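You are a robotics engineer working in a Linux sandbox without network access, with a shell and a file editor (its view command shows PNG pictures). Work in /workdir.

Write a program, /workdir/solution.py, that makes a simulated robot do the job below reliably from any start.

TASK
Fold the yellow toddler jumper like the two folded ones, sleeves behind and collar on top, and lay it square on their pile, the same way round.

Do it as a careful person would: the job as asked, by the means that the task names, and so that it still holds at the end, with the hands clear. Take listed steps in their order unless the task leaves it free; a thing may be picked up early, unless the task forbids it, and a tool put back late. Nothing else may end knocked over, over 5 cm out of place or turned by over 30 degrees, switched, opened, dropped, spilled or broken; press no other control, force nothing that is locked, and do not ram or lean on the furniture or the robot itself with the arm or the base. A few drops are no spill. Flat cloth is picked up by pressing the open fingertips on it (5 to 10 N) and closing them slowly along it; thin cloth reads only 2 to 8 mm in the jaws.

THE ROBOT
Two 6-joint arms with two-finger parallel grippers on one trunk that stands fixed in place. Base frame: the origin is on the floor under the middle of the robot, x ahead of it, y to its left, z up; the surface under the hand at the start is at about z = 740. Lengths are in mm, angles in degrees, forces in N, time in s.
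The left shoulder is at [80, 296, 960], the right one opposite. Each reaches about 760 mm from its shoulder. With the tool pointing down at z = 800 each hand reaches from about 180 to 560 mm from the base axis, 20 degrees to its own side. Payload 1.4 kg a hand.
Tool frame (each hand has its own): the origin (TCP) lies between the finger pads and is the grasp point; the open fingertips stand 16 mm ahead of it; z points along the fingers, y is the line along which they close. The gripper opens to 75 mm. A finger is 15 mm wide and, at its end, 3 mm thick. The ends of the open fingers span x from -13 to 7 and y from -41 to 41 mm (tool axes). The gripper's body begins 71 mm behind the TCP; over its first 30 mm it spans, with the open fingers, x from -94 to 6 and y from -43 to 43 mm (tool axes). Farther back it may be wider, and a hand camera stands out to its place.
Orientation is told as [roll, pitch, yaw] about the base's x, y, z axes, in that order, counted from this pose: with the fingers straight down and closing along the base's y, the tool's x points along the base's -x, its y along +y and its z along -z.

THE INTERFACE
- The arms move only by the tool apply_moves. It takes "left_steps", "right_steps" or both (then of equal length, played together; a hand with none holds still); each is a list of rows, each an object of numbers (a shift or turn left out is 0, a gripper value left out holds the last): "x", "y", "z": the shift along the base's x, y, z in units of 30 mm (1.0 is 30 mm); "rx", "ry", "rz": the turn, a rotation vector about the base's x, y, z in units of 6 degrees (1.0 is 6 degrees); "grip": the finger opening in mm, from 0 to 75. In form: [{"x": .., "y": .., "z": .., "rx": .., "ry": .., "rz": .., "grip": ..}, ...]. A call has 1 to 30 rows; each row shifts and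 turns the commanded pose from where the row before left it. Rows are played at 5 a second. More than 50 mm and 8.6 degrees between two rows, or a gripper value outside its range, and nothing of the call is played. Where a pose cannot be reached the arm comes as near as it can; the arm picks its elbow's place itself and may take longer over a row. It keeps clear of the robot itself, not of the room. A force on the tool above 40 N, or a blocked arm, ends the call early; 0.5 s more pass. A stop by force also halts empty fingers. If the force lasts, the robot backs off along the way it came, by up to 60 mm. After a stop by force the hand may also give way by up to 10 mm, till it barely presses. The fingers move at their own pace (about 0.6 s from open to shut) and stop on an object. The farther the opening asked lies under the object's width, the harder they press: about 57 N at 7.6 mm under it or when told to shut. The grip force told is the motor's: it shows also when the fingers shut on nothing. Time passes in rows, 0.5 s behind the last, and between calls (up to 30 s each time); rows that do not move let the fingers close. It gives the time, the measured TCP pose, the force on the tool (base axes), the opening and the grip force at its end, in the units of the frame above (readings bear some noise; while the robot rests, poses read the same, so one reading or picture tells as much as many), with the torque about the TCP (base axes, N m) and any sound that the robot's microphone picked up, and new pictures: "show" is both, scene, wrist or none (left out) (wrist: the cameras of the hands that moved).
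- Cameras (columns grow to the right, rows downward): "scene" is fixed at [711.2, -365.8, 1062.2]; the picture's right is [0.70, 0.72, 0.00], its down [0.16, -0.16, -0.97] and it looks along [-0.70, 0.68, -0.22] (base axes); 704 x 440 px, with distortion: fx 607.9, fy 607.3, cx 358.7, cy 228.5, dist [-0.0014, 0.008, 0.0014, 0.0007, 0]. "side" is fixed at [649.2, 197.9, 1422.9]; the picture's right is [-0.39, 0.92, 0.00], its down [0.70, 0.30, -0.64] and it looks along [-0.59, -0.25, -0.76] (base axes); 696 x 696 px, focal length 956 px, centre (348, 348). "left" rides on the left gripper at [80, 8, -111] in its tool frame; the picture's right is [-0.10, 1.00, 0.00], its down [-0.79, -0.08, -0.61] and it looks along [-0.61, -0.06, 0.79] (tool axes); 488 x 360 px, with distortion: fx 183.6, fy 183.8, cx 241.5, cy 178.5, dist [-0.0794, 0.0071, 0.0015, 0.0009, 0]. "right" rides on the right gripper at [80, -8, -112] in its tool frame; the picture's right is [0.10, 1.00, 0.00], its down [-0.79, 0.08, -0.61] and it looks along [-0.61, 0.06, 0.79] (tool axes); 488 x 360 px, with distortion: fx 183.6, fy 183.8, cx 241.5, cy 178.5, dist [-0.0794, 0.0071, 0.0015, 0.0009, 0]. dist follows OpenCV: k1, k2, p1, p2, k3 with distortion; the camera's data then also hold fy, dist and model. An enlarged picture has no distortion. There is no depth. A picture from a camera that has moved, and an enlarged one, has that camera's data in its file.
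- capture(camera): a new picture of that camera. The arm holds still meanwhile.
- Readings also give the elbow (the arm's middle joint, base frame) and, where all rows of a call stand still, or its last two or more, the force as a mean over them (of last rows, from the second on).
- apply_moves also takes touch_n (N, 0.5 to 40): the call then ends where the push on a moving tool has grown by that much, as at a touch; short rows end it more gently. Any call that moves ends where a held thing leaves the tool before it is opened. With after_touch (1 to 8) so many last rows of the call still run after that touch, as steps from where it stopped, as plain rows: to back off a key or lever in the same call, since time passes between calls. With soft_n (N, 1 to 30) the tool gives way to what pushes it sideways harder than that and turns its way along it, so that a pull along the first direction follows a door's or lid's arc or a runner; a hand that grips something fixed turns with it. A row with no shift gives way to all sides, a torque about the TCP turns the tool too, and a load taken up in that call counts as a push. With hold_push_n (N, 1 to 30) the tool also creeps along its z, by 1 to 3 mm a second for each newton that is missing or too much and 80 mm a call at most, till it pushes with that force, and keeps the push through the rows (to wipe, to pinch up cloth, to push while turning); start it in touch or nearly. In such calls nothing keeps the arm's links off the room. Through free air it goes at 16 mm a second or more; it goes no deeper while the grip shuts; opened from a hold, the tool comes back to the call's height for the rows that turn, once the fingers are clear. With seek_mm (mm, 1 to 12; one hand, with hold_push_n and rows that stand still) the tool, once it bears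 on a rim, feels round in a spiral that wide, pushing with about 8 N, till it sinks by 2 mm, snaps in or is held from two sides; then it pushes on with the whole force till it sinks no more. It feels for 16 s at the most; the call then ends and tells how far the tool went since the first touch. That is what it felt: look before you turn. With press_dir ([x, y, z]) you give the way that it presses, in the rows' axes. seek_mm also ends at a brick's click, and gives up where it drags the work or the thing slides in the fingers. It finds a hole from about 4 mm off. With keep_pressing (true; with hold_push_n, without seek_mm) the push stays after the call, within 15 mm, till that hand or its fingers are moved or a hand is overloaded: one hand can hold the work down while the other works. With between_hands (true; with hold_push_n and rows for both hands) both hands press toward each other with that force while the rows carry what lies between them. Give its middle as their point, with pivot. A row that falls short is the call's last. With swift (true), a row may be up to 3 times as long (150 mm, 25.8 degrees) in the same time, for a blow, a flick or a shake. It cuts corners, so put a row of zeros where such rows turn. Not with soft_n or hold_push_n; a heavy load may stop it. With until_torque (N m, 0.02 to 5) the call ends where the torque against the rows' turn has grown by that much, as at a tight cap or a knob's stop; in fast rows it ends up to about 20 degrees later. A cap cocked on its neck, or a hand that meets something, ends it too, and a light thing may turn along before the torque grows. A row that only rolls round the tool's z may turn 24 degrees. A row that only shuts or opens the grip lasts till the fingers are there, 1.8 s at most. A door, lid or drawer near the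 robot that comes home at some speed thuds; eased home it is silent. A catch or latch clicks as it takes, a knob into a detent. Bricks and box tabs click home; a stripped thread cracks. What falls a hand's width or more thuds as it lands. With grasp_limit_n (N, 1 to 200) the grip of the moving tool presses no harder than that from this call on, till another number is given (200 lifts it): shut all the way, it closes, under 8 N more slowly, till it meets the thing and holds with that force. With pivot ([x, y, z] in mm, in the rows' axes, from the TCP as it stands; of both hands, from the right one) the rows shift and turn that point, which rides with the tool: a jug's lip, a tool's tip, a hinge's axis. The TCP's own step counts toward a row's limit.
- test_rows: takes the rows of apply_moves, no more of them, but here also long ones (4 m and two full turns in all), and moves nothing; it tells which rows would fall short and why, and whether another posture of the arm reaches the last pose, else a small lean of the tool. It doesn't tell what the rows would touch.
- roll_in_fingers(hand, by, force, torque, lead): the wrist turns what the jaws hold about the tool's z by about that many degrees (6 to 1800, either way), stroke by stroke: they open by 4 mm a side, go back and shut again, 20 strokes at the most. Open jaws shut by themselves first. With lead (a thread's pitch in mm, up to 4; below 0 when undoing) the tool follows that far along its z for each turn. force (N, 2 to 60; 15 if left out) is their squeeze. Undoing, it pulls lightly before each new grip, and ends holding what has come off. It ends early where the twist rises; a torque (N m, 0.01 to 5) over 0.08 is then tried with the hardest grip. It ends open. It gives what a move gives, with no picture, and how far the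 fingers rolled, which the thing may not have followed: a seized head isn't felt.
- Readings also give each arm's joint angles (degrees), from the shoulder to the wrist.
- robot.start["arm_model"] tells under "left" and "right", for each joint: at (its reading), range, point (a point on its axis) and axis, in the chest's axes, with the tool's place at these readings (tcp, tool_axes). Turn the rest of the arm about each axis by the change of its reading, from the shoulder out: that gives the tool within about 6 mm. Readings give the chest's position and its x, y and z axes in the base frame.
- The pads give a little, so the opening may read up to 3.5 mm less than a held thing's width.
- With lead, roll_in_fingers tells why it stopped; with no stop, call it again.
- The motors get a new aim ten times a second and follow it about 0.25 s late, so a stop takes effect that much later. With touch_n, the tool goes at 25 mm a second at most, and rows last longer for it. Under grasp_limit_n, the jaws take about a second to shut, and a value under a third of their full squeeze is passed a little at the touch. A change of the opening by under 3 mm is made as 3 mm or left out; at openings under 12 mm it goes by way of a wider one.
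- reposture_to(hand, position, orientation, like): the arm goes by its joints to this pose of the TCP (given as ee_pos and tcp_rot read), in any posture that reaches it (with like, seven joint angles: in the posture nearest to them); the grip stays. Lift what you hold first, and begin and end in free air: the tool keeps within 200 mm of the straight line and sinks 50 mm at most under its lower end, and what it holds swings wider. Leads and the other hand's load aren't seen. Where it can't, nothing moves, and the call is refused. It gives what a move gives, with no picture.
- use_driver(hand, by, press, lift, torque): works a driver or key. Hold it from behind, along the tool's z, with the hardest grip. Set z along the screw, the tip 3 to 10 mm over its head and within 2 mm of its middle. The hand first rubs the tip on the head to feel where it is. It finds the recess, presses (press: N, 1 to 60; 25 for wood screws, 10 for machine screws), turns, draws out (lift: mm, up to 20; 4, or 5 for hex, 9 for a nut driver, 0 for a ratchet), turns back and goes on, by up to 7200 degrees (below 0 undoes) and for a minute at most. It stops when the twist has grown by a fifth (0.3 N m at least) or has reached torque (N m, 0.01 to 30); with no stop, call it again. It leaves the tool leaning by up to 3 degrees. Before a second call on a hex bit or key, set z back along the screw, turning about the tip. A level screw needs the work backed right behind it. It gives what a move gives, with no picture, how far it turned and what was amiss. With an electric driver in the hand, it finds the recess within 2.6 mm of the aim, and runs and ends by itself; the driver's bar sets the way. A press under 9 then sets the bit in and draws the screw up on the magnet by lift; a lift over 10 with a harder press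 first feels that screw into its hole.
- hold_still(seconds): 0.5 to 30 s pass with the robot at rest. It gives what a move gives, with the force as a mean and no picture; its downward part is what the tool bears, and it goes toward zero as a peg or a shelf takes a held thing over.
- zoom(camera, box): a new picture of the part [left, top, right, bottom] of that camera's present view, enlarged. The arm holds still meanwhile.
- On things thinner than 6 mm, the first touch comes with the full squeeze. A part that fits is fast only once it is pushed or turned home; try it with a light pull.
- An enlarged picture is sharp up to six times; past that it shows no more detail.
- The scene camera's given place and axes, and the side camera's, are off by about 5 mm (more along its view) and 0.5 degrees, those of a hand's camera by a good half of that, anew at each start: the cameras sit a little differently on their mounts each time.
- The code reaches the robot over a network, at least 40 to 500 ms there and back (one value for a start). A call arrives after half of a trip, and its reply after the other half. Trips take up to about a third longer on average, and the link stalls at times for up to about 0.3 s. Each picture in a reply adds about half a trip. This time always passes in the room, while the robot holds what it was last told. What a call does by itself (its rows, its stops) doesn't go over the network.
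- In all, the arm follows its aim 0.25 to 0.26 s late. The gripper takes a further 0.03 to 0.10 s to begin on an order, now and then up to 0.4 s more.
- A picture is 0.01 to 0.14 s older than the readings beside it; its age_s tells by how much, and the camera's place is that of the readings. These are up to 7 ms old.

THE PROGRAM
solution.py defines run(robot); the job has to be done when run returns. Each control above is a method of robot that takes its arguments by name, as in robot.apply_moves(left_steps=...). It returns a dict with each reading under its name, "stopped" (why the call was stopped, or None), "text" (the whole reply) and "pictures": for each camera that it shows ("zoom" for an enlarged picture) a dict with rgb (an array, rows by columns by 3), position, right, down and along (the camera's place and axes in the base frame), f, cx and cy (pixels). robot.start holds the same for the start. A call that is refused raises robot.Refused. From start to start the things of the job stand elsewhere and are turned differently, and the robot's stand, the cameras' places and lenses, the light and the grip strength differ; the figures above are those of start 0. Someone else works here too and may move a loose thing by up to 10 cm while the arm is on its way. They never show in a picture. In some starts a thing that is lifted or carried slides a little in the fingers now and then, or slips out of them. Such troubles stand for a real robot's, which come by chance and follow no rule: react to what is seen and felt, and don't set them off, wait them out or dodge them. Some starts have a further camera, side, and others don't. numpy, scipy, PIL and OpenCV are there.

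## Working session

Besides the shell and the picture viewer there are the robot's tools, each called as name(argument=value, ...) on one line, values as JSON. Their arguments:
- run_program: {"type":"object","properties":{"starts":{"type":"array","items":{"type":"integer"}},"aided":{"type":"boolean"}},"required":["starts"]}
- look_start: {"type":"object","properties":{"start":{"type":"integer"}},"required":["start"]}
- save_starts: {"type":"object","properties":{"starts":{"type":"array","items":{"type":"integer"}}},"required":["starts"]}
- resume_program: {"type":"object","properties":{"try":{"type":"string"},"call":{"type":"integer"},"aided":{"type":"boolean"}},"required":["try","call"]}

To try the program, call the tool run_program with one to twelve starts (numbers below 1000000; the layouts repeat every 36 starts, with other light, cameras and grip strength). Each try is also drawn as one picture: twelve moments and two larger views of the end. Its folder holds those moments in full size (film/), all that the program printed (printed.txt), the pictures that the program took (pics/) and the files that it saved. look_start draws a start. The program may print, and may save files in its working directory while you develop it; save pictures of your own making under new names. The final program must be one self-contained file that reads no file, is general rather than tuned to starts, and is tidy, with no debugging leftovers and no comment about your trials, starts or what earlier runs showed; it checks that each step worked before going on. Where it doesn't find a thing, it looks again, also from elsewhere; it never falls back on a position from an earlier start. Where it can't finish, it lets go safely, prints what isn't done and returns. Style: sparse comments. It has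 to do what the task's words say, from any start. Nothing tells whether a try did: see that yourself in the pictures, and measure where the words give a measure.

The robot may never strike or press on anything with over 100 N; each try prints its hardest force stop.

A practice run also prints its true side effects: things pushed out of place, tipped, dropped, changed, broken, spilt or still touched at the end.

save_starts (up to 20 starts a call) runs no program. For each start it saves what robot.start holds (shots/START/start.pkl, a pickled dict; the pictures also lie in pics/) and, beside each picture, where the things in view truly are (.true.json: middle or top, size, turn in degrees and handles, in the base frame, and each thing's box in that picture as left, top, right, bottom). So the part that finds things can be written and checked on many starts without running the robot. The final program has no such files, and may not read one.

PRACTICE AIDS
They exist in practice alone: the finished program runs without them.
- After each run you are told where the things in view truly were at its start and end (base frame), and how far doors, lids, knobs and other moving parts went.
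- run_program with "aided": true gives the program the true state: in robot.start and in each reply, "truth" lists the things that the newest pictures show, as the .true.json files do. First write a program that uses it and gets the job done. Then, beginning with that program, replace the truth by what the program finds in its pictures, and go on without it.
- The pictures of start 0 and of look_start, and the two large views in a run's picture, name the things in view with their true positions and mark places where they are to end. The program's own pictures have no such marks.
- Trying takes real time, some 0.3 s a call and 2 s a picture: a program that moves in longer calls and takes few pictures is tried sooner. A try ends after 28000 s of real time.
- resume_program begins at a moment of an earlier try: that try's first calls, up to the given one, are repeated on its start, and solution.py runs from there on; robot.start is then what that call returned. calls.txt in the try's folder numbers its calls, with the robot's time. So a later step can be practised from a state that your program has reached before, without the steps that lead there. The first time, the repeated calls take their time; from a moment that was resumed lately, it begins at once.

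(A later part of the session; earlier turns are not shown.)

```bash
cd /workdir/dev; cat calib2.py cal4.py cal6.py design.py tv.py look.py fake.py
```

```text
from calib_an import *
from scipy import ndimage as ndi
def finger_mask(hand,shape):
    m=np.zeros(shape,np.uint8)
    polys=[[(190,144),(199,150),(200,360),(80,360),(90,235),(120,205),(160,175)],[(286,152),(278,160),(276,360),(380,360),(370,235),(330,195),(300,165)]]
    for p in polys:
        p=np.array(p)
        if hand=='left': p[:,0]=478-p[:,0]
        cv2.fillPoly(m,[p],1)
    m[232:,90:380]=1
    return m
def edge_rays(pic,hand):
    rgb=pic['rgb']; y=yellowness(rgb)
    m=(y>0.3).astype(np.uint8)
    n,lab,stt,_=cv2.connectedComponentsWithStats(m); m=np.isin(lab,[i for i in range(1,n) if stt[i,4]>300])
    m=ndi.binary_fill_holes(m).astype(np.uint8)
    a=cv2.GaussianBlur(rgb.astype(np.float32),(0,0),0.7)
    lin=0.6*a[...,0]+0.4*a[...,1]-a[...,2]
    lum=a.mean(2); ref=np.median(lum[:200][m[:200]==0])
    bad=cv2.dilate(finger_mask(hand,m.shape)|((a[...,2]<0.45*ref)&(cv2.dilate(m,np.ones((7,7)))==0)).astype(np.uint8),np.ones((9,9)))
    bad[:3]=1;bad[-3:]=1;bad[:,:3]=1;bad[:,-3:]=1
    pts=np.vstack([c[:,0] for c in cv2.findContours(m,cv2.RETR_EXTERNAL,cv2.CHAIN_APPROX_NONE)[0]])[::2]
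    pts=pts[bad[pts[:,1],pts[:,0]]==0].astype(float)
    sm=cv2.GaussianBlur(m.astype(np.float32),(0,0),2); gy,gx=np.gradient(sm)
    i=pts.astype(int); nrm=-np.c_[gx[i[:,1],i[:,0]],gy[i[:,1],i[:,0]]]; nrm/=np.linalg.norm(nrm,axis=1)[:,None]+1e-9
    t=np.linspace(-4,4,17); S=pts[:,None]+t[None,:,None]*nrm[:,None]
    prof=ndi.map_coordinates(lin,[S[...,1],S[...,0]],order=1,mode='nearest')
    hi=prof[:,:2].mean(1);lo=prof[:,-2:].mean(1)
    f=np.clip((prof-lo[:,None])/(hi-lo+1e-6)[:,None],0,1); off=np.trapezoid(f,t,axis=1)-4
    pts=pts+off[:,None]*nrm
    K=np.array([[pic['f'],0,pic['cx']],[0,pic['fy'],pic['cy']],[0,0,1]])
    u=cv2.undistortPointsIter(pts[:,None],K,pic['dist'],None,None,(3,30,1e-6))[:,0]
    return np.c_[u,np.ones(len(u))]
def cam(pic):
    u,_,v=np.linalg.svd(np.c_[pic['right'],pic['down'],pic['along']]); return pic['position'].astype(float),u@v
def ground(p,R,rays,z=743):
    d=rays@R.T; t=(z-p[2])/d[:,2]; return p[:2]+t[:,None]*d[:,:2],t
if __name__=='__main__':
    views=[]
    for s in [8,44,80,116,152,188]:
        st,log=load(f'009_start{s}')
        for k,r in enumerate([st]+[l[1] for l in log[:12]]):
            for h in ('left','right'):
                pic=r['pictures'][h]; p,R=cam(pic)
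                views.append(dict(s=s,h=h,k=k,p=p,R=R,rays=edge_rays(pic,h),q=np.radians(np.array(r[h+'_joint angles'])[IDX]),tcp=np.array(r[h+'_ee_pos']),Rt=rpy(*r[h+'_tcp_rot']),d=np.zeros(6),pic=pic))
    xr=(150,700);yr=(-450,450)
    def pose(v,d): return v['p']+d[:3],expm(np.radians(d[3:]))@v['R']
    for it in range(5):
        acc=0;cnt=0
        for v in views:
            p,R=pose(v,v['d']); pic=dict(v['pic'],position=p,right=R[:,0],down=R[:,1],along=R[:,2])
            a=cv2.GaussianBlur(pic['rgb'].astype(np.float32),(0,0),0.7); y=yellowness(pic['rgb']); m=ndi.binary_fill_holes(y>0.3)
            ok=1-cv2.dilate(finger_mask(v['h'],m.shape),np.ones((7,7)))
            o=ortho(dict(pic,rgb=np.dstack([m*ok,ok]).astype(np.float32)),743,xr,yr) if it in(0,) else None
            if o is not None: acc=acc+o[...,0];cnt=cnt+o[...,1]
        if it==0:
            T=acc/np.maximum(cnt,1); T=(T+T[:,::-1])/2>0.5
            sdf=cv2.GaussianBlur((ndi.distance_transform_edt(~T)-ndi.distance_transform_edt(T)).astype(np.float32),(0,0),1)
        S=lambda g: ndi.map_coordinates(sdf,[xr[1]-g[:,0],yr[1]-g[:,1]],order=1,mode='nearest')
        num=np.zeros_like(sdf);den=np.zeros_like(sdf)
        for v in views:
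            def res(d):
                g,t=ground(*pose(v,d),v['rays']); return np.r_[S(g)*183/t,d[:3]/10,d[3:]/3]
            o=least_squares(res,v['d'],loss='soft_l1',f_scale=0.5); v['d']=o.x; v['rms']=np.median(np.abs(o.fun[:-6]))
            g,t=ground(*pose(v,v['d']),v['rays']); e=S(g); k=(np.abs(e)<8)
            i=np.round(xr[1]-g[k,0]).astype(int).clip(0,549);j=np.round(yr[1]-g[k,1]).astype(int).clip(0,899)
            np.add.at(num,(i,j),e[k]/t[k]**2);np.add.at(den,(i,j),1/t[k]**2)
        c=cv2.GaussianBlur(num,(0,0),3)/(cv2.GaussianBlur(den,(0,0),3)+1e-9); T=(sdf-c)<0
        sdf=np.where(np.abs(sdf)<5,sdf-c,(ndi.distance_transform_edt(~T)-ndi.distance_transform_edt(T))).astype(np.float32)
        print(it,np.median([v['rms'] for v in views]))
    for v in views: v.pop('pic')
    pickle.dump((views,sdf),open('views.pkl','wb'))
    np.set_printoptions(precision=1,suppress=True,linewidth=150)
    for s in [8,44,116]:
      for h in ('left','right'):
        for v in views:
            if v['s']==s and v['h']==h and v['k'] in (0,1,2,4,5,6,7,8,9,11,12): print(s,h[0],v['k'],np.degrees(v['q']).round(),v['d'],'%.2f'%v['rms'])
    c=max(cv2.findContours((sdf<0).astype(np.uint8),cv2.RETR_EXTERNAL,cv2.CHAIN_APPROX_NONE)[0],key=len)
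    print([(int(xr[1]-p[1]),int(yr[1]-p[0])) for p in cv2.approxPolyDP(c,2,True)[:,0]])
import pickle,json,glob,sys
from sheet import load
exec(open('core_arm.py').read()+open('core_eye.py').read())
np.set_printoptions(precision=1,suppress=True,linewidth=190)
def truth(s):
    for f in glob.glob(f'../shots/{s%36}/pics/*.true.json'):
        for t in json.load(open(f))['things']:
            if 'neck' in t:
                oc=np.array(t['own_corners']); yaw=np.degrees(np.arctan2(-(oc[0,0]-oc[1,0]),oc[0,1]-oc[1,1]))
                l=Lie(*t['neck'][:2],180+yaw); return Lie(*l.at(-5,0)[:2],180+yaw)
def getviews(run,upto='turn_over/pinch'):
    st,log=load(run); arms={h:Arm(st['arm_model'][h],np.array(st['chest position'])) for h in SIDE}; white={}; V={h:[] for h in SIDE}
    for t,r,e in log:
        if t==upto: break
        for h in SIDE:
            if h in r.get('pictures',{}):
                v=View(r,h,arms[h],white); v.q=np.radians(r[h+'_joint angles'])[Arm.JOINTS]; v.rays=v.edge_rays('jumper'); v.hand=h; V[h].append(v)
    return st,arms,V
if __name__=='__main__':
  for s in range(12):
    st,arms,V=getviews(f'012_start{s}'); lie=truth(s)
    for h in SIDE:
        S=np.r_[np.radians([1,1.5,1.5,4,4,4]),[3]*3,np.radians([.35]*3)]
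        mis=lambda p:[lie.beyond(v.on_plane(v.rays,2,p*S)) for v in V[h]]
        p=np.zeros(12)
        for sc in (20,8,4,2): p=least_squares(lambda p:np.r_[0.5*softened(np.concatenate(mis(p)),sc),p],p,max_nfev=15).x
        e=p*S; print(s,h[0],np.degrees(e[:6]),e[6:9],np.degrees(e[9:]),np.array([np.percentile(abs(m),70) for m in mis(p)]))
from cal4 import *
import os
if not os.path.exists('views6.pkl'):
    views=[]
    for run,s in [('012',s) for s in range(12)]+[('009',s) for s in (8,44,80)]:
        st,log=load(f'{run}_start{s}'); arms={h:Arm(st['arm_model'][h],np.array(st['chest position'])) for h in SIDE}; white={}
        items=[r for t,r,e in log if t.startswith('find_jumper') or t=='turn_over/look'] if run=='012' else [r for t,r,e in log[:12]]
        for k,r in enumerate(items+[st]):
            for h in SIDE:
                if h in r.get('pictures',{}):
                    v=View(r,h,arms[h],white); q=np.radians(r[h+'_joint angles'])[Arm.JOINTS]; rays=v.edge_rays('jumper')
                    tip,R,pts,ax=arms[h].forward(q)
                    if len(rays)>20: views.append(dict(s=run+str(s),h=h,k=k,p=v.place,R=v.axes,rays=rays,q=q,lie=truth(s).numbers,tip=tip,tool=R,pts=pts,ax=ax,wrist=tip+R@arms[h].wrist,f=v.lens[0,0],dist=v.dist))
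    pickle.dump(views,open('views6.pkl','wb'))
views=pickle.load(open('views6.pkl','rb'))
np.set_printoptions(precision=2)
T=[OUTLINE[0]]
for a,b in zip(OUTLINE,OUTLINE[1:]):
    n=int(np.ceil(np.linalg.norm(b-a)/45)); T+=[a+(b-a)*k/n for k in range(1,n+1)]
T=np.array(T)
def levers(v):
    pts,w,R,ax=v['pts'],v['wrist'],v['tool'],v['ax']
    m=[(0.9,(pts[1]+pts[2])/2,1),(1.1,(pts[2]+pts[3])/2,2),(0.4,(pts[3]+w)/2,3),(0.35,w+30*R[:,2],4),(0.55,w+85*R[:,2]+5*R[:,0],5)]
    return np.array([sum(ax[j]@np.cross(c-pts[j],-9.81*mm*Z) for mm,c,k in m if k>=j) for j in range(6)])/1000
S=sorted({v['s'] for v in views},key=lambda s:(s[:3],int(s[3:])))
G=12+6+4; N=G+len(S)*24+2*len(T); oT=N-2*len(T)
for v in views:
    tau=levers(v); J=np.vstack([np.cross(v['ax'],v['p']-v['pts']).T*np.pi/180,v['ax'].T])
    D=np.zeros((6,N)); D[:,:6]=J*tau; D[:,6:12]=J*np.tanh(tau/0.05)
    D[:3,12:15]=v['tool']*(1,SIDE[v['h']],1); D[3:,15:18]=v['tool']*(SIDE[v['h']],1,SIDE[v['h']])
    o=G+S.index(v['s'])*24+(12 if v['h']=='right' else 0)
    D[:,o:o+6]=J; D[:3,o+6:o+9]=v['tool']; D[3:,o+9:o+12]=v['tool']; v['D']=D; v['tau']=tau; v['e']=np.zeros(6); v['o']=o
F,P,M,L=map(float,sys.argv[1:5])
prior=np.r_[[F]*6,[P]*6,[M*5]*3,[M]*3,[1,L*.03,L*.03,3],np.tile(np.r_[[1,2,2,4,4,4],[3]*3,[0.35]*3],2*len(S)),[1e3]*(2*len(T))]+1e-6
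th=np.zeros(N); SV=np.r_[[0.7]*3,[0.2]*3]
for it in range(12):
    TT=T+th[oT:].reshape(-1,2); u=np.linspace(0,1,21)[:-1]
    seg=np.repeat(np.arange(len(T)-1),20); uu=np.tile(u,len(T)-1); dense=TT[seg]*(1-uu[:,None])+TT[seg+1]*uu[:,None]
    tg=np.diff(TT,axis=0); nr=np.c_[-tg[:,1],tg[:,0]]/np.linalg.norm(tg,axis=1)[:,None]; tree=cKDTree(dense)
    H=np.diag(1/prior**2); g=th/prior**2; rs=[]; keep=[]; cost=0
    H[oT:,oT:]+=np.eye(2*len(T))*(0.05 if it>3 else 1e4)
    tn=np.gradient(T,axis=0); tn/=np.linalg.norm(tn,axis=1)[:,None]
    for j in range(len(T)):
        B=np.outer(tn[j],tn[j])/9; sl=slice(oT+2*j,oT+2*j+2); H[sl,sl]+=B; g[sl]+=B@th[sl]
    for v in views:
        d=v['D']@th+v['e']; p=v['p']+d[:3]; R=expm(np.radians(d[3:]))@v['R']; lie=Lie(*v['lie'])
        r0=v['rays'].copy(); r2=(r0[:,:2]**2).sum(1,keepdims=True); r1=r0.copy(); r1[:,:2]*=1+th[19]+th[20]*r2
        r=r1@R.T; t=(742+th[21]-p[2])/r[:,2]; w3=t[:,None]*r; own=lie.own(p+w3)
        sg=np.sign(own[:,1]); qq=own*np.c_[np.ones(len(own)),sg]; _,k=tree.query(qq); n=nr[seg[k]]
        n3=np.c_[np.c_[n[:,0],n[:,1]*sg]@lie.axes,np.zeros(len(n))]; n3[:,2]=-(n3[:,:2]*r[:,:2]).sum(1)/r[:,2]
        px=t/183*np.linalg.norm(n3,axis=1); e=((qq-dense[k])*n).sum(1)-th[18]*px
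        Jc=np.c_[n3,np.cross(w3,n3)*np.pi/180]
        sig=np.hypot(0.45*px,1.2*n3[:,2]); w=1/(sig**2*4)/(1+(e/(sig*max(1.5,25/(it+1)**1.5)))**2); cost+=np.log1p((e/sig/1.5)**2).sum()
        JT=np.zeros((len(e),2*len(T))); ii=np.arange(len(e))
        for a in (0,1): JT[ii,2*seg[k]+a]=-n[:,a]*(1-uu[k]); JT[ii,2*seg[k]+2+a]=-n[:,a]*uu[k]
        Jf=Jc@v['D']; Jf[:,oT:]=JT; Jf[:,18]=-px; rad=((r0*(1,1,0))@R.T*t[:,None]*n3).sum(1); Jf[:,19]=rad; Jf[:,20]=rad*r2[:,0]; Jf[:,21]=-n3[:,2]
        Hee=Jc.T@(w[:,None]*Jc)+np.diag(1/SV**2); Hef=Jc.T@(w[:,None]*Jf); ge=Jc.T@(w*e)+v['e']/SV**2
        K=np.linalg.solve(Hee,np.c_[Hef,ge])
        H+=Jf.T@(w[:,None]*Jf)-Hef.T@K[:,:-1]; g+=Jf.T@(w*e)-Hef.T@K[:,-1]; keep.append(K); rs.append(np.percentile(np.abs(e),70)); v['res']=(qq,e,n3[:,2],r0)
    for idx in (1,2*len(T)-1): H[oT+idx,oT+idx]+=100; g[oT+idx]+=100*TT.ravel()[idx]
    dth=-np.linalg.solve(H,g); th+=dth
    for v,K in zip(views,keep): v['e']=v['e']-K[:,-1]-K[:,:-1]@dth
print(round(cost),np.median(rs).round(2),np.percentile(rs,90).round(2),np.std([v['e'] for v in views],0))
sd=np.sqrt(np.diag(np.linalg.inv(H)))
print('flex',th[:6],sd[:6]);print('play',th[6:12],sd[6:12]); print('mount',th[12:18],sd[12:18]); print('pix,f,k,z',th[18:22]*(1,100,100,1),sd[18:22]*(1,100,100,1))
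E=th[G:oT].reshape(-1,12); print('mean',E.mean(0)); print('sd',E.std(0))
if len(sys.argv)>5:
    np.set_printoptions(precision=1)
    for v in views:
        if v['k']==0: print(v['s'],v['h'][0],th[v['o']:v['o']+12],'tip',np.cross(v['ax'],v['tip']-v['pts']).T@np.radians(th[v['o']:v['o']+6]+th[:6]*v['tau']+th[6:12]*np.tanh(v['tau']/.05)))
    print((T+th[oT:].reshape(-1,2)).round(0).astype(int).tolist())
pickle.dump((T+th[oT:].reshape(-1,2),th,views),open('cal6.pkl','wb'))
import pickle,itertools
exec(open('core_arm.py').read()+open('core_eye.py').read()+open('core_rig.py').read())
np.set_printoptions(precision=1,suppress=True,linewidth=190)
st=pickle.load(open('../shots/8/start.pkl','rb'))
A=Arm(st['arm_model']['right'],vec(0,0,960)); pic=st['pictures']['right']; R0=rpy(*st['right_tcp_rot'])
mp=R0.T@(pic['position']-st['right_ee_pos'])-TIP; mR=R0.T@np.c_[pic['right'],pic['down'],pic['along']]
free=cv2.fillPoly(np.ones((360,488),np.uint8),[GRIPPER.astype(np.int32)],0)
def D(tip,R,point):
    R=A.leaned(tip,R)
    q=A.inverse(tip,R); _,_,pts,ax=A.forward(q); return np.vstack([np.cross(ax,point-pts).T*np.pi/180,ax.T])
def camD(tip,R):
    c=tip+R@mp; d=np.zeros((6,12)); d[:,:6]=D(tip,R,c); d[:3,6:9]=R; d[3:,9:]=R; return c,R@mR,d
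def info(tip,R,lie):
    c,C,d=camD(tip,R); own=np.vstack([RIM[::12],RIM[::12]*(1,-1)]); n=np.vstack([RIM_OUT[::12],RIM_OUT[::12]*(1,-1)])@lie.axes
    P=np.c_[lie.origin+own@lie.axes,np.full(len(own),742)]; r=P-c; l=r@C; f=l[:,:2]/np.maximum(l[:,2:],1); r2=(f**2).sum(1,keepdims=True)
    px=(f*(1-.0794*r2+.0071*r2**2)*183+(241,178)).astype(int); ok=(r2[:,0]<4)&(px>3).all(1)&(px<(484,356)).all(1)&(r[:,2]/np.linalg.norm(r,axis=1)<-.4)
    ok[ok]=free[px[ok,1],px[ok,0]]>0; r,n,P,l=r[ok],n[ok],P[ok],l[ok]
    n3=np.c_[n,-(n*r[:,:2]).sum(1)/r[:,2]]; Jc=np.c_[n3,np.cross(r,n3)*np.pi/180]
    sig=np.sqrt((.5*l[:,2]/183*np.linalg.norm(n3,axis=1))**2+(1.5*n3[:,2])**2+1)*1.5
    Hc=Jc.T@(Jc/sig[:,None]**2); Hc=np.linalg.inv(np.linalg.inv(Hc+1e-9*np.eye(6))+np.diag([.5]*3+[.17]*3)**2)
    dl=np.zeros((6,3)); dl[0,0]=dl[1,1]=-1; dl[5,2]=-1; dl[:3,2]=-np.cross(Z,c-np.r_[lie.origin,0])*np.pi/180
    d=np.c_[d,dl]; return d.T@Hc@d
H0=np.diag(1/np.r_[1,2.5,3,4,3,3,[3]*3,[.35]*3,4,4,.7]**2)
t=np.c_[D(vec(330,-125,945),rpy(0,0,0),vec(330,-125,945))[:3],np.zeros((3,9))]; H0=H0+t.T@t/3.5**2
def tipD(tip,R): return np.c_[D(tip,R,tip)[:3],np.zeros((3,9))]
def seenD(tip,R,P):
    c,C,d=camD(tip,R); r=P-c; M=d[:3]+np.cross(d[3:].T,r).T*np.pi/180; M=M-np.outer(r/r[2],M[2]); return np.c_[M,np.zeros((3,3))]
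CR=turn(Z,22)@turn(Y,-55)@rpy(0,0,-90); S=rpy(0,0,0)
lie=Lie(601,0,180); dj=np.zeros((3,15)); dj[0,12]=dj[1,13]=1
T={'flip':tipD(vec(560,-120,741),rpy(0,-38,65))-dj,
 'elbow':tipD(vec(420,-255,741),S)-seenD(vec(480,-125,945),rpy(0,-15,0),vec(420,-255,741)),
 'h1near':tipD(vec(270,-70,741),rpy(0,-33,88))-seenD(vec(330,-125,945),S,vec(270,-70,741)),
 'h1far':tipD(vec(590,-70,770),rpy(0,-40,75))-seenD(vec(480,-125,945),rpy(0,-15,0),vec(610,-70,741)),
 'take':tipD(vec(460,0,745),CR)-seenD(vec(480,-125,945),rpy(0,-15,0),vec(440,0,760)),
 'lay':tipD(vec(290,-504,800),CR)-seenD(vec(400,-480,980),S,vec(352,-504,785)),
 'lay2':tipD(vec(240,-604,800),CR)-seenD(vec(350,-580,980),S,vec(302,-604,785))}
def report(H):
    C=np.linalg.inv(H); return {k:np.sqrt(np.diag(t@C@t.T)) for k,t in T.items()}
def score(H): return sum((v**2).sum() for v in report(H).values())
pose=lambda c:pair(Lie(0,0,0),*c)['right']
def usable(c):
    p,R=pose(c); cam=p+R@mp
    return all(A.reaches(p+vec(0,dy,0),R) for dy in (-60,0,60)) and cam[2]>850 and (cam[0]>215 or cam[2]>900) and cam[1]<-75
cands=[c for c in itertools.product((270,330,400,470,540,600,660),(120,200,300),(90,150,220,300),(15,0,-20,-40),(-30,0,45,90)) if usable(c)]
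I={c:info(*pose(c),lie) for c in cands}; print(len(cands))
now=[(500,140,125,-30,50),(420,230,170,0,55),(450,130,195,0,0),(320,160,220,0,0)]
print(report(H0+sum(info(*pose(c),lie) for c in now)))
H=H0+info(*pose((330,125,205,0,0)),lie); 
for k in range(11):
    c=min(cands,key=lambda c:score(H+I[c])); H=H+I[c]; cands.remove(c); print(c,round(score(H),1),np.degrees(A.inverse(*pose(c))).round())
    if k in(4,7,10): print(report(H))
"""tv.py RUN starts tag[:index] halfwidth scale [height] -> calibrated ortho mosaics of runs of consecutive look calls"""
import sys,pickle,glob
from sheet import tile,label,load,bright,fit
exec(open('core_arm.py').read()+open('core_eye.py').read())
def groups(run):
    st,log=load(run); out=[]; prev=None
    for i,(t,r,e) in enumerate(log,1):
        if t.endswith('look') and r.get('pictures'):
            if prev!=(t,i-1): out.append((t,i,[]))
            out[-1][2].append((r,e)); prev=(t,i)
    return st,out
def ortho(st,items,height,half,scale,xr=(170,690),yc=None,overlay=True):
    arms={h:Arm(st['arm_model'][h],np.array(st['chest position'])) for h in SIDE}; white={}; views=[]
    acc=np.zeros(GRID.shape[:2]+(3,)); best=np.zeros(GRID.shape[:2])
    for r,e in items:
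        for h in SIDE:
            if h in r['pictures']:
                arms[h].errors=e[h]; v=View(r,h,arms[h],white); views.append((v,r['pictures'][h]['rgb']/white[h]*190))
    m=top_view([v for v,_ in views],'jumper',height)
    P=GRID[m] if m.any() else GRID.reshape(-1,2)
    yc=(P[:,1].min()+P[:,1].max())/2 if yc is None else yc
    if xr is None: c=(P[:,0].min()+P[:,0].max())/2; xr=(c-half,c+half)
    xs=np.arange(xr[1],xr[0],-scale); ys=np.arange(yc+half,yc-half,-scale)
    G=globals()['GRID']; globals()['GRID']=np.stack(np.meshgrid(xs,ys,indexing='ij'),-1)
    acc=np.zeros(GRID.shape[:2]+(3,)); best=np.zeros(GRID.shape[:2])
    for v,rgb in views:
        seen,steep=v.sample(np.dstack([rgb,v.known|ndimage.binary_closing(v.known,iterations=4)]),TABLE+height); w=(seen[...,3]>0.99)*steep
        k=w>best; acc[k]=seen[...,:3][k]; best=np.maximum(best,w)
    globals()['GRID']=G
    a=np.clip(acc,0,255).astype(np.uint8)
    for x in range(100,900,100):
        i=int((xr[1]-x)/scale); cv2.line(a,(0,i),(12,i),(0,90,255),1); cv2.putText(a,str(x),(14,i+4),0,0.4,(0,90,255),1)
    for y in range(-900,900,100):
        j=int((yc+half-y)/scale); cv2.line(a,(j,0),(j,12),(0,90,255),1); cv2.putText(a,str(y),(j+2,22),0,0.4,(0,90,255),1)
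    if overlay:
        for x,y in rim_of(m)[::3]: cv2.circle(a,(int((yc+half-y)/scale),int((xr[1]-x)/scale)),0,(255,0,0),-1)
    return a
if __name__=='__main__':
    n,starts,tags=sys.argv[1],sys.argv[2].split(','),sys.argv[3].split(',')
    half,scale=float(sys.argv[4]),float(sys.argv[5]); height=float(sys.argv[6]) if len(sys.argv)>6 else 5
    ims=[]
    for s in starts:
        st,gs=groups(f'{n}_start{s}')
        for tag in tags:
            tag,_,k=tag.partition(':'); sel=[g for g in gs if tag in g[0]]
            if k: sel=sel[int(k):][:1]
            for t,i,items in sel:
                small=any(w in t for w in('packet','pile'))
                ims.append(label(ortho(st,items,68 if 'check_pile' in t else 18 if 'packet' in t else height,half,scale,None if small else (170,690)),f'{s} #{i} {t.split("/")[0]}'))
    tile(ims,1990)
import sys
from sheet import *
def get(run,tag,cams):
    return [(i,cam,r['pictures'][cam]) for i,(t,r,c) in enumerate(load(run)[1],1) if t==tag for cam in cams if cam in r.get('pictures',{})]
if __name__=='__main__':
    n,starts,tags,cams,H=sys.argv[1],sys.argv[2].split(','),sys.argv[3].split(','),sys.argv[4].split(','),int(sys.argv[5])
    ims=[]
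    for s in starts:
        log=load(f'{n}_start{s}')[1]
        for i,(t,r,c) in enumerate(log,1):
            if t in tags:
                for cam in cams:
                    if cam in r.get('pictures',{}):
                        a=bright(r['pictures'][cam]['rgb'],150)
                        if cam in('left','right'): a=a[::-1,::-1]
                        ims.append(label(fit(a,H),f'{s} #{i} {t} {cam[:2]}'))
    tile(ims,int(sys.argv[6]) if len(sys.argv)>6 else 1960)
import sys, pickle, os, json, glob, numpy as np, cv2
os.chdir('/tmp')
src=open(os.environ.get('SRC','/workdir/solution.py')).read()
PILES={2:(352,-454),4:(352,-554),7:(352,-454),12:(402,-454),30:(302,-554),33:(352,-554)}
class Fake:
    fake=True
    class Refused(Exception): pass
    def __init__(s,i,g):
        s.g=g; st=s.start=pickle.load(open(f'/workdir/shots/{i}/start.pkl','rb')); s.path=['']
        s.pile=PILES.get(i)
        for f in glob.glob(f'/workdir/shots/{i}/pics/*.true.json'):
            for t in json.load(open(f))['things']:
                if 'neck' in t: neck=t['neck']
                elif t['name'].startswith('folded') and t['centre'][2]>770: s.pile=t['centre'][:2]
        s.lie=g['Lie'](neck[0]+5,neck[1],180); s.half=g['OUTLINE']; s.z=742
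        s.arms={h:g['Arm'](st['arm_model'][h],np.array(st['chest position'])) for h in g['SIDE']}
        s.p={h:np.array(st[h+'_ee_pos'],float) for h in s.arms}; s.R={h:g['rpy'](*st[h+'_tcp_rot']) for h in s.arms}; s.w={h:75 for h in s.arms}
        s.mount={}
        for h in s.arms:
            pic=st['pictures'][h]; s.mount[h]=(s.R[h].T@(pic['position']-s.p[h]),s.R[h].T@np.c_[pic['right'],pic['down'],pic['along']])
        s.t=0; s.n=0
    def render(s,h):
        pic=dict(s.start['pictures'][h]); c=s.p[h]+s.R[h]@s.mount[h][0]; A=s.R[h]@s.mount[h][1]
        pic.update(position=c,right=A[:,0],down=A[:,1],along=A[:,2])
        K=np.array([[pic['f'],0,pic['cx']],[0,pic['fy'],pic['cy']],[0,0,1]])
        if not hasattr(s,'rays'+h):
            uv=np.stack(np.meshgrid(np.arange(488.),np.arange(360.)),-1).reshape(-1,1,2)
            u=cv2.undistortPointsIter(uv,K,pic['dist'],None,None,(3,30,1e-6))[:,0]; setattr(s,'rays'+h,np.c_[u,np.ones(len(u))].reshape(360,488,3))
        d=getattr(s,'rays'+h)@A.T; img=np.full((360,488,3),130,np.uint8)
        def paint(poly,z,col):
            m=np.zeros((2000,1000),np.uint8); cv2.fillPoly(m,[np.round(poly+(0,1000)).astype(np.int32)],1)
            P=c+d*((z-c[2])/np.minimum(d[...,2:],-1e-3))
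            img[cv2.remap(m,P[...,0].astype(np.float32),(P[...,1]+1000).astype(np.float32),cv2.INTER_NEAREST)>0]=col
        paint(np.array(s.pile)+np.array([(-92,-92),(92,-92),(92,92),(-92,92)]),785,(115,86,88))
        own=np.vstack([s.half,s.half[::-1]*(1,-1)]); paint(s.lie.origin+own@s.lie.axes,s.z,(91,73,35))
        pic['rgb']=img; return pic
    def apply_moves(s,show=None,**k):
        g=s.g; out=dict(s.start,stopped=None,text='',pictures={}); s.n+=1
        for h in s.arms:
            rows=k.get(h+'_steps') or []
            assert len(rows)<=30
            for r in rows:
                dp=np.array([r.get(a,0) for a in 'xyz'])*30; dr=np.array([r.get(a,0) for a in ('rx','ry','rz')])*6
                assert np.linalg.norm(dp)<=50 and np.linalg.norm(dr)<=8.6
                s.p[h]=s.p[h]+dp; s.R[h]=g['expm'](np.radians(dr))@s.R[h]
                if s.arms[h].inverse(s.p[h]+s.R[h]@g['TIP'],s.R[h]) is None: print('  unreachable',s.path,h,s.p[h].round())
                cam=s.p[h]+s.R[h]@s.mount[h][0]
                if cam[2]<775+min(0,(s.p[h]+s.R[h]@g['TIP'])[2]-742) or (cam[2]<865 and cam[0]<200 and abs(cam[1])<400): print('  camera low',s.path,h,cam.round())
                if 'grip' in r:
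                    if s.w[h]==0 and r['grip']>0 and s.p[h][2]<850: s.released(h)
                    s.w[h]=r['grip']
            q=s.arms[h].inverse(s.p[h]+s.R[h]@g['TIP'],s.R[h])
            out[h+'_ee_pos']=s.p[h].copy(); out[h+'_tcp_rot']=g['Rotation'].from_matrix(s.R[h]@np.diag([-1.,1,-1])).as_euler('xyz',degrees=True).round(3).tolist()
            if q is not None: out[h+'_joint angles']=np.insert(np.degrees(q),2,0)
            out[h+'_grip_width']=max(s.w[h],4)
            if show and rows: out['pictures'][h]=s.render(h)
        s.t+=0.2*max(len(k.get(h+'_steps') or []) for h in s.arms)+0.8; out['clock']=round(s.t,1)
        s.last=out; return out
    def released(s,h):
        g=s.g; O=g['OUTLINE']; p=s.p[h]+s.R[h]@g['TIP']; rect=lambda a:np.array([(0,0),(0,92),(a,92),(a,0)],float)
        if 'turn_over' in s.path and h=='right':
            s.lie=g['Lie'](p[0]-50,(s.p['left'][1]+s.p['right'][1])/2,0); s.half=np.vstack([O[:6],[(80,185),(200,215),(290,210),(290,160),(230,152)],O[19:]])
        if 'spread_sleeves' in s.path: s.half=O
        if 'fold_sleeve' in s.path and h=='right': s.half=np.vstack([O[:4],[(25,92),(374,92),(374,0)]]); s.z=750
        if 'fold_in_half' in s.path and h=='right': s.lie=g['Lie'](*s.lie.at(200,0)[:2],0); s.half=rect(178); s.z=758
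        if 'lay_on_pile' in s.path: s.lie=g['Lie'](s.pile[0]-90,s.pile[1],0); s.z=808
    def capture(s,**k): return dict(s.last,pictures={})
    def test_rows(s,**k): return dict(text='')
for i in map(int,sys.argv[1:]):
    g={}; exec(src,g); f=Fake(i,g); print('start',i); g['run'](f); print('  time',round(f.t),'calls',f.n)
    if os.environ.get('V'): os.system('grep NOTE log.txt')
```

View /workdir/start0/pics/000_side.png

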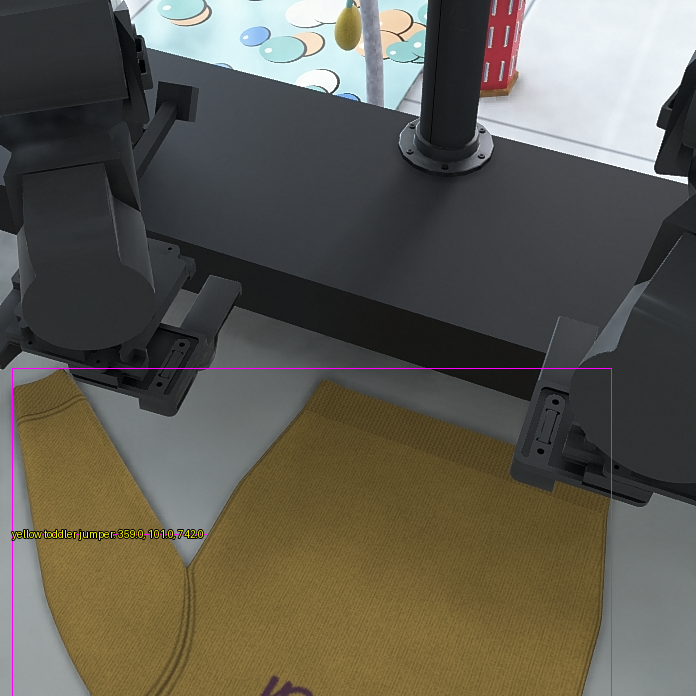

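View /workdir/start0/pics/000_scene.png

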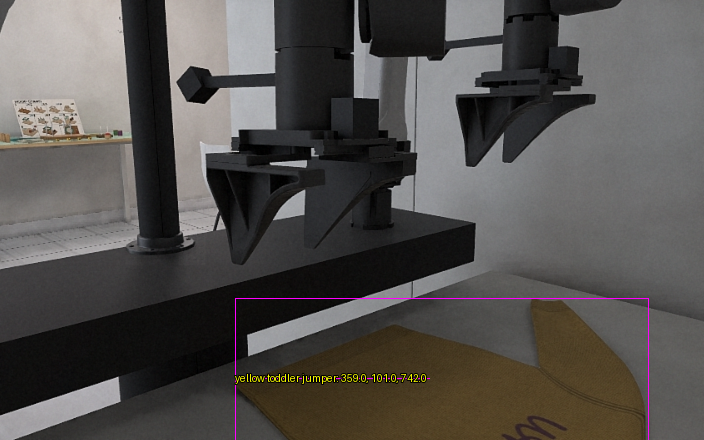

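```bash
cd /workdir/dev; python3 tv.py 012 0,1,2,3,4,5,6,7,8,9,10,11 spread:0 280 1.15 4
```

```text
(no output)
```

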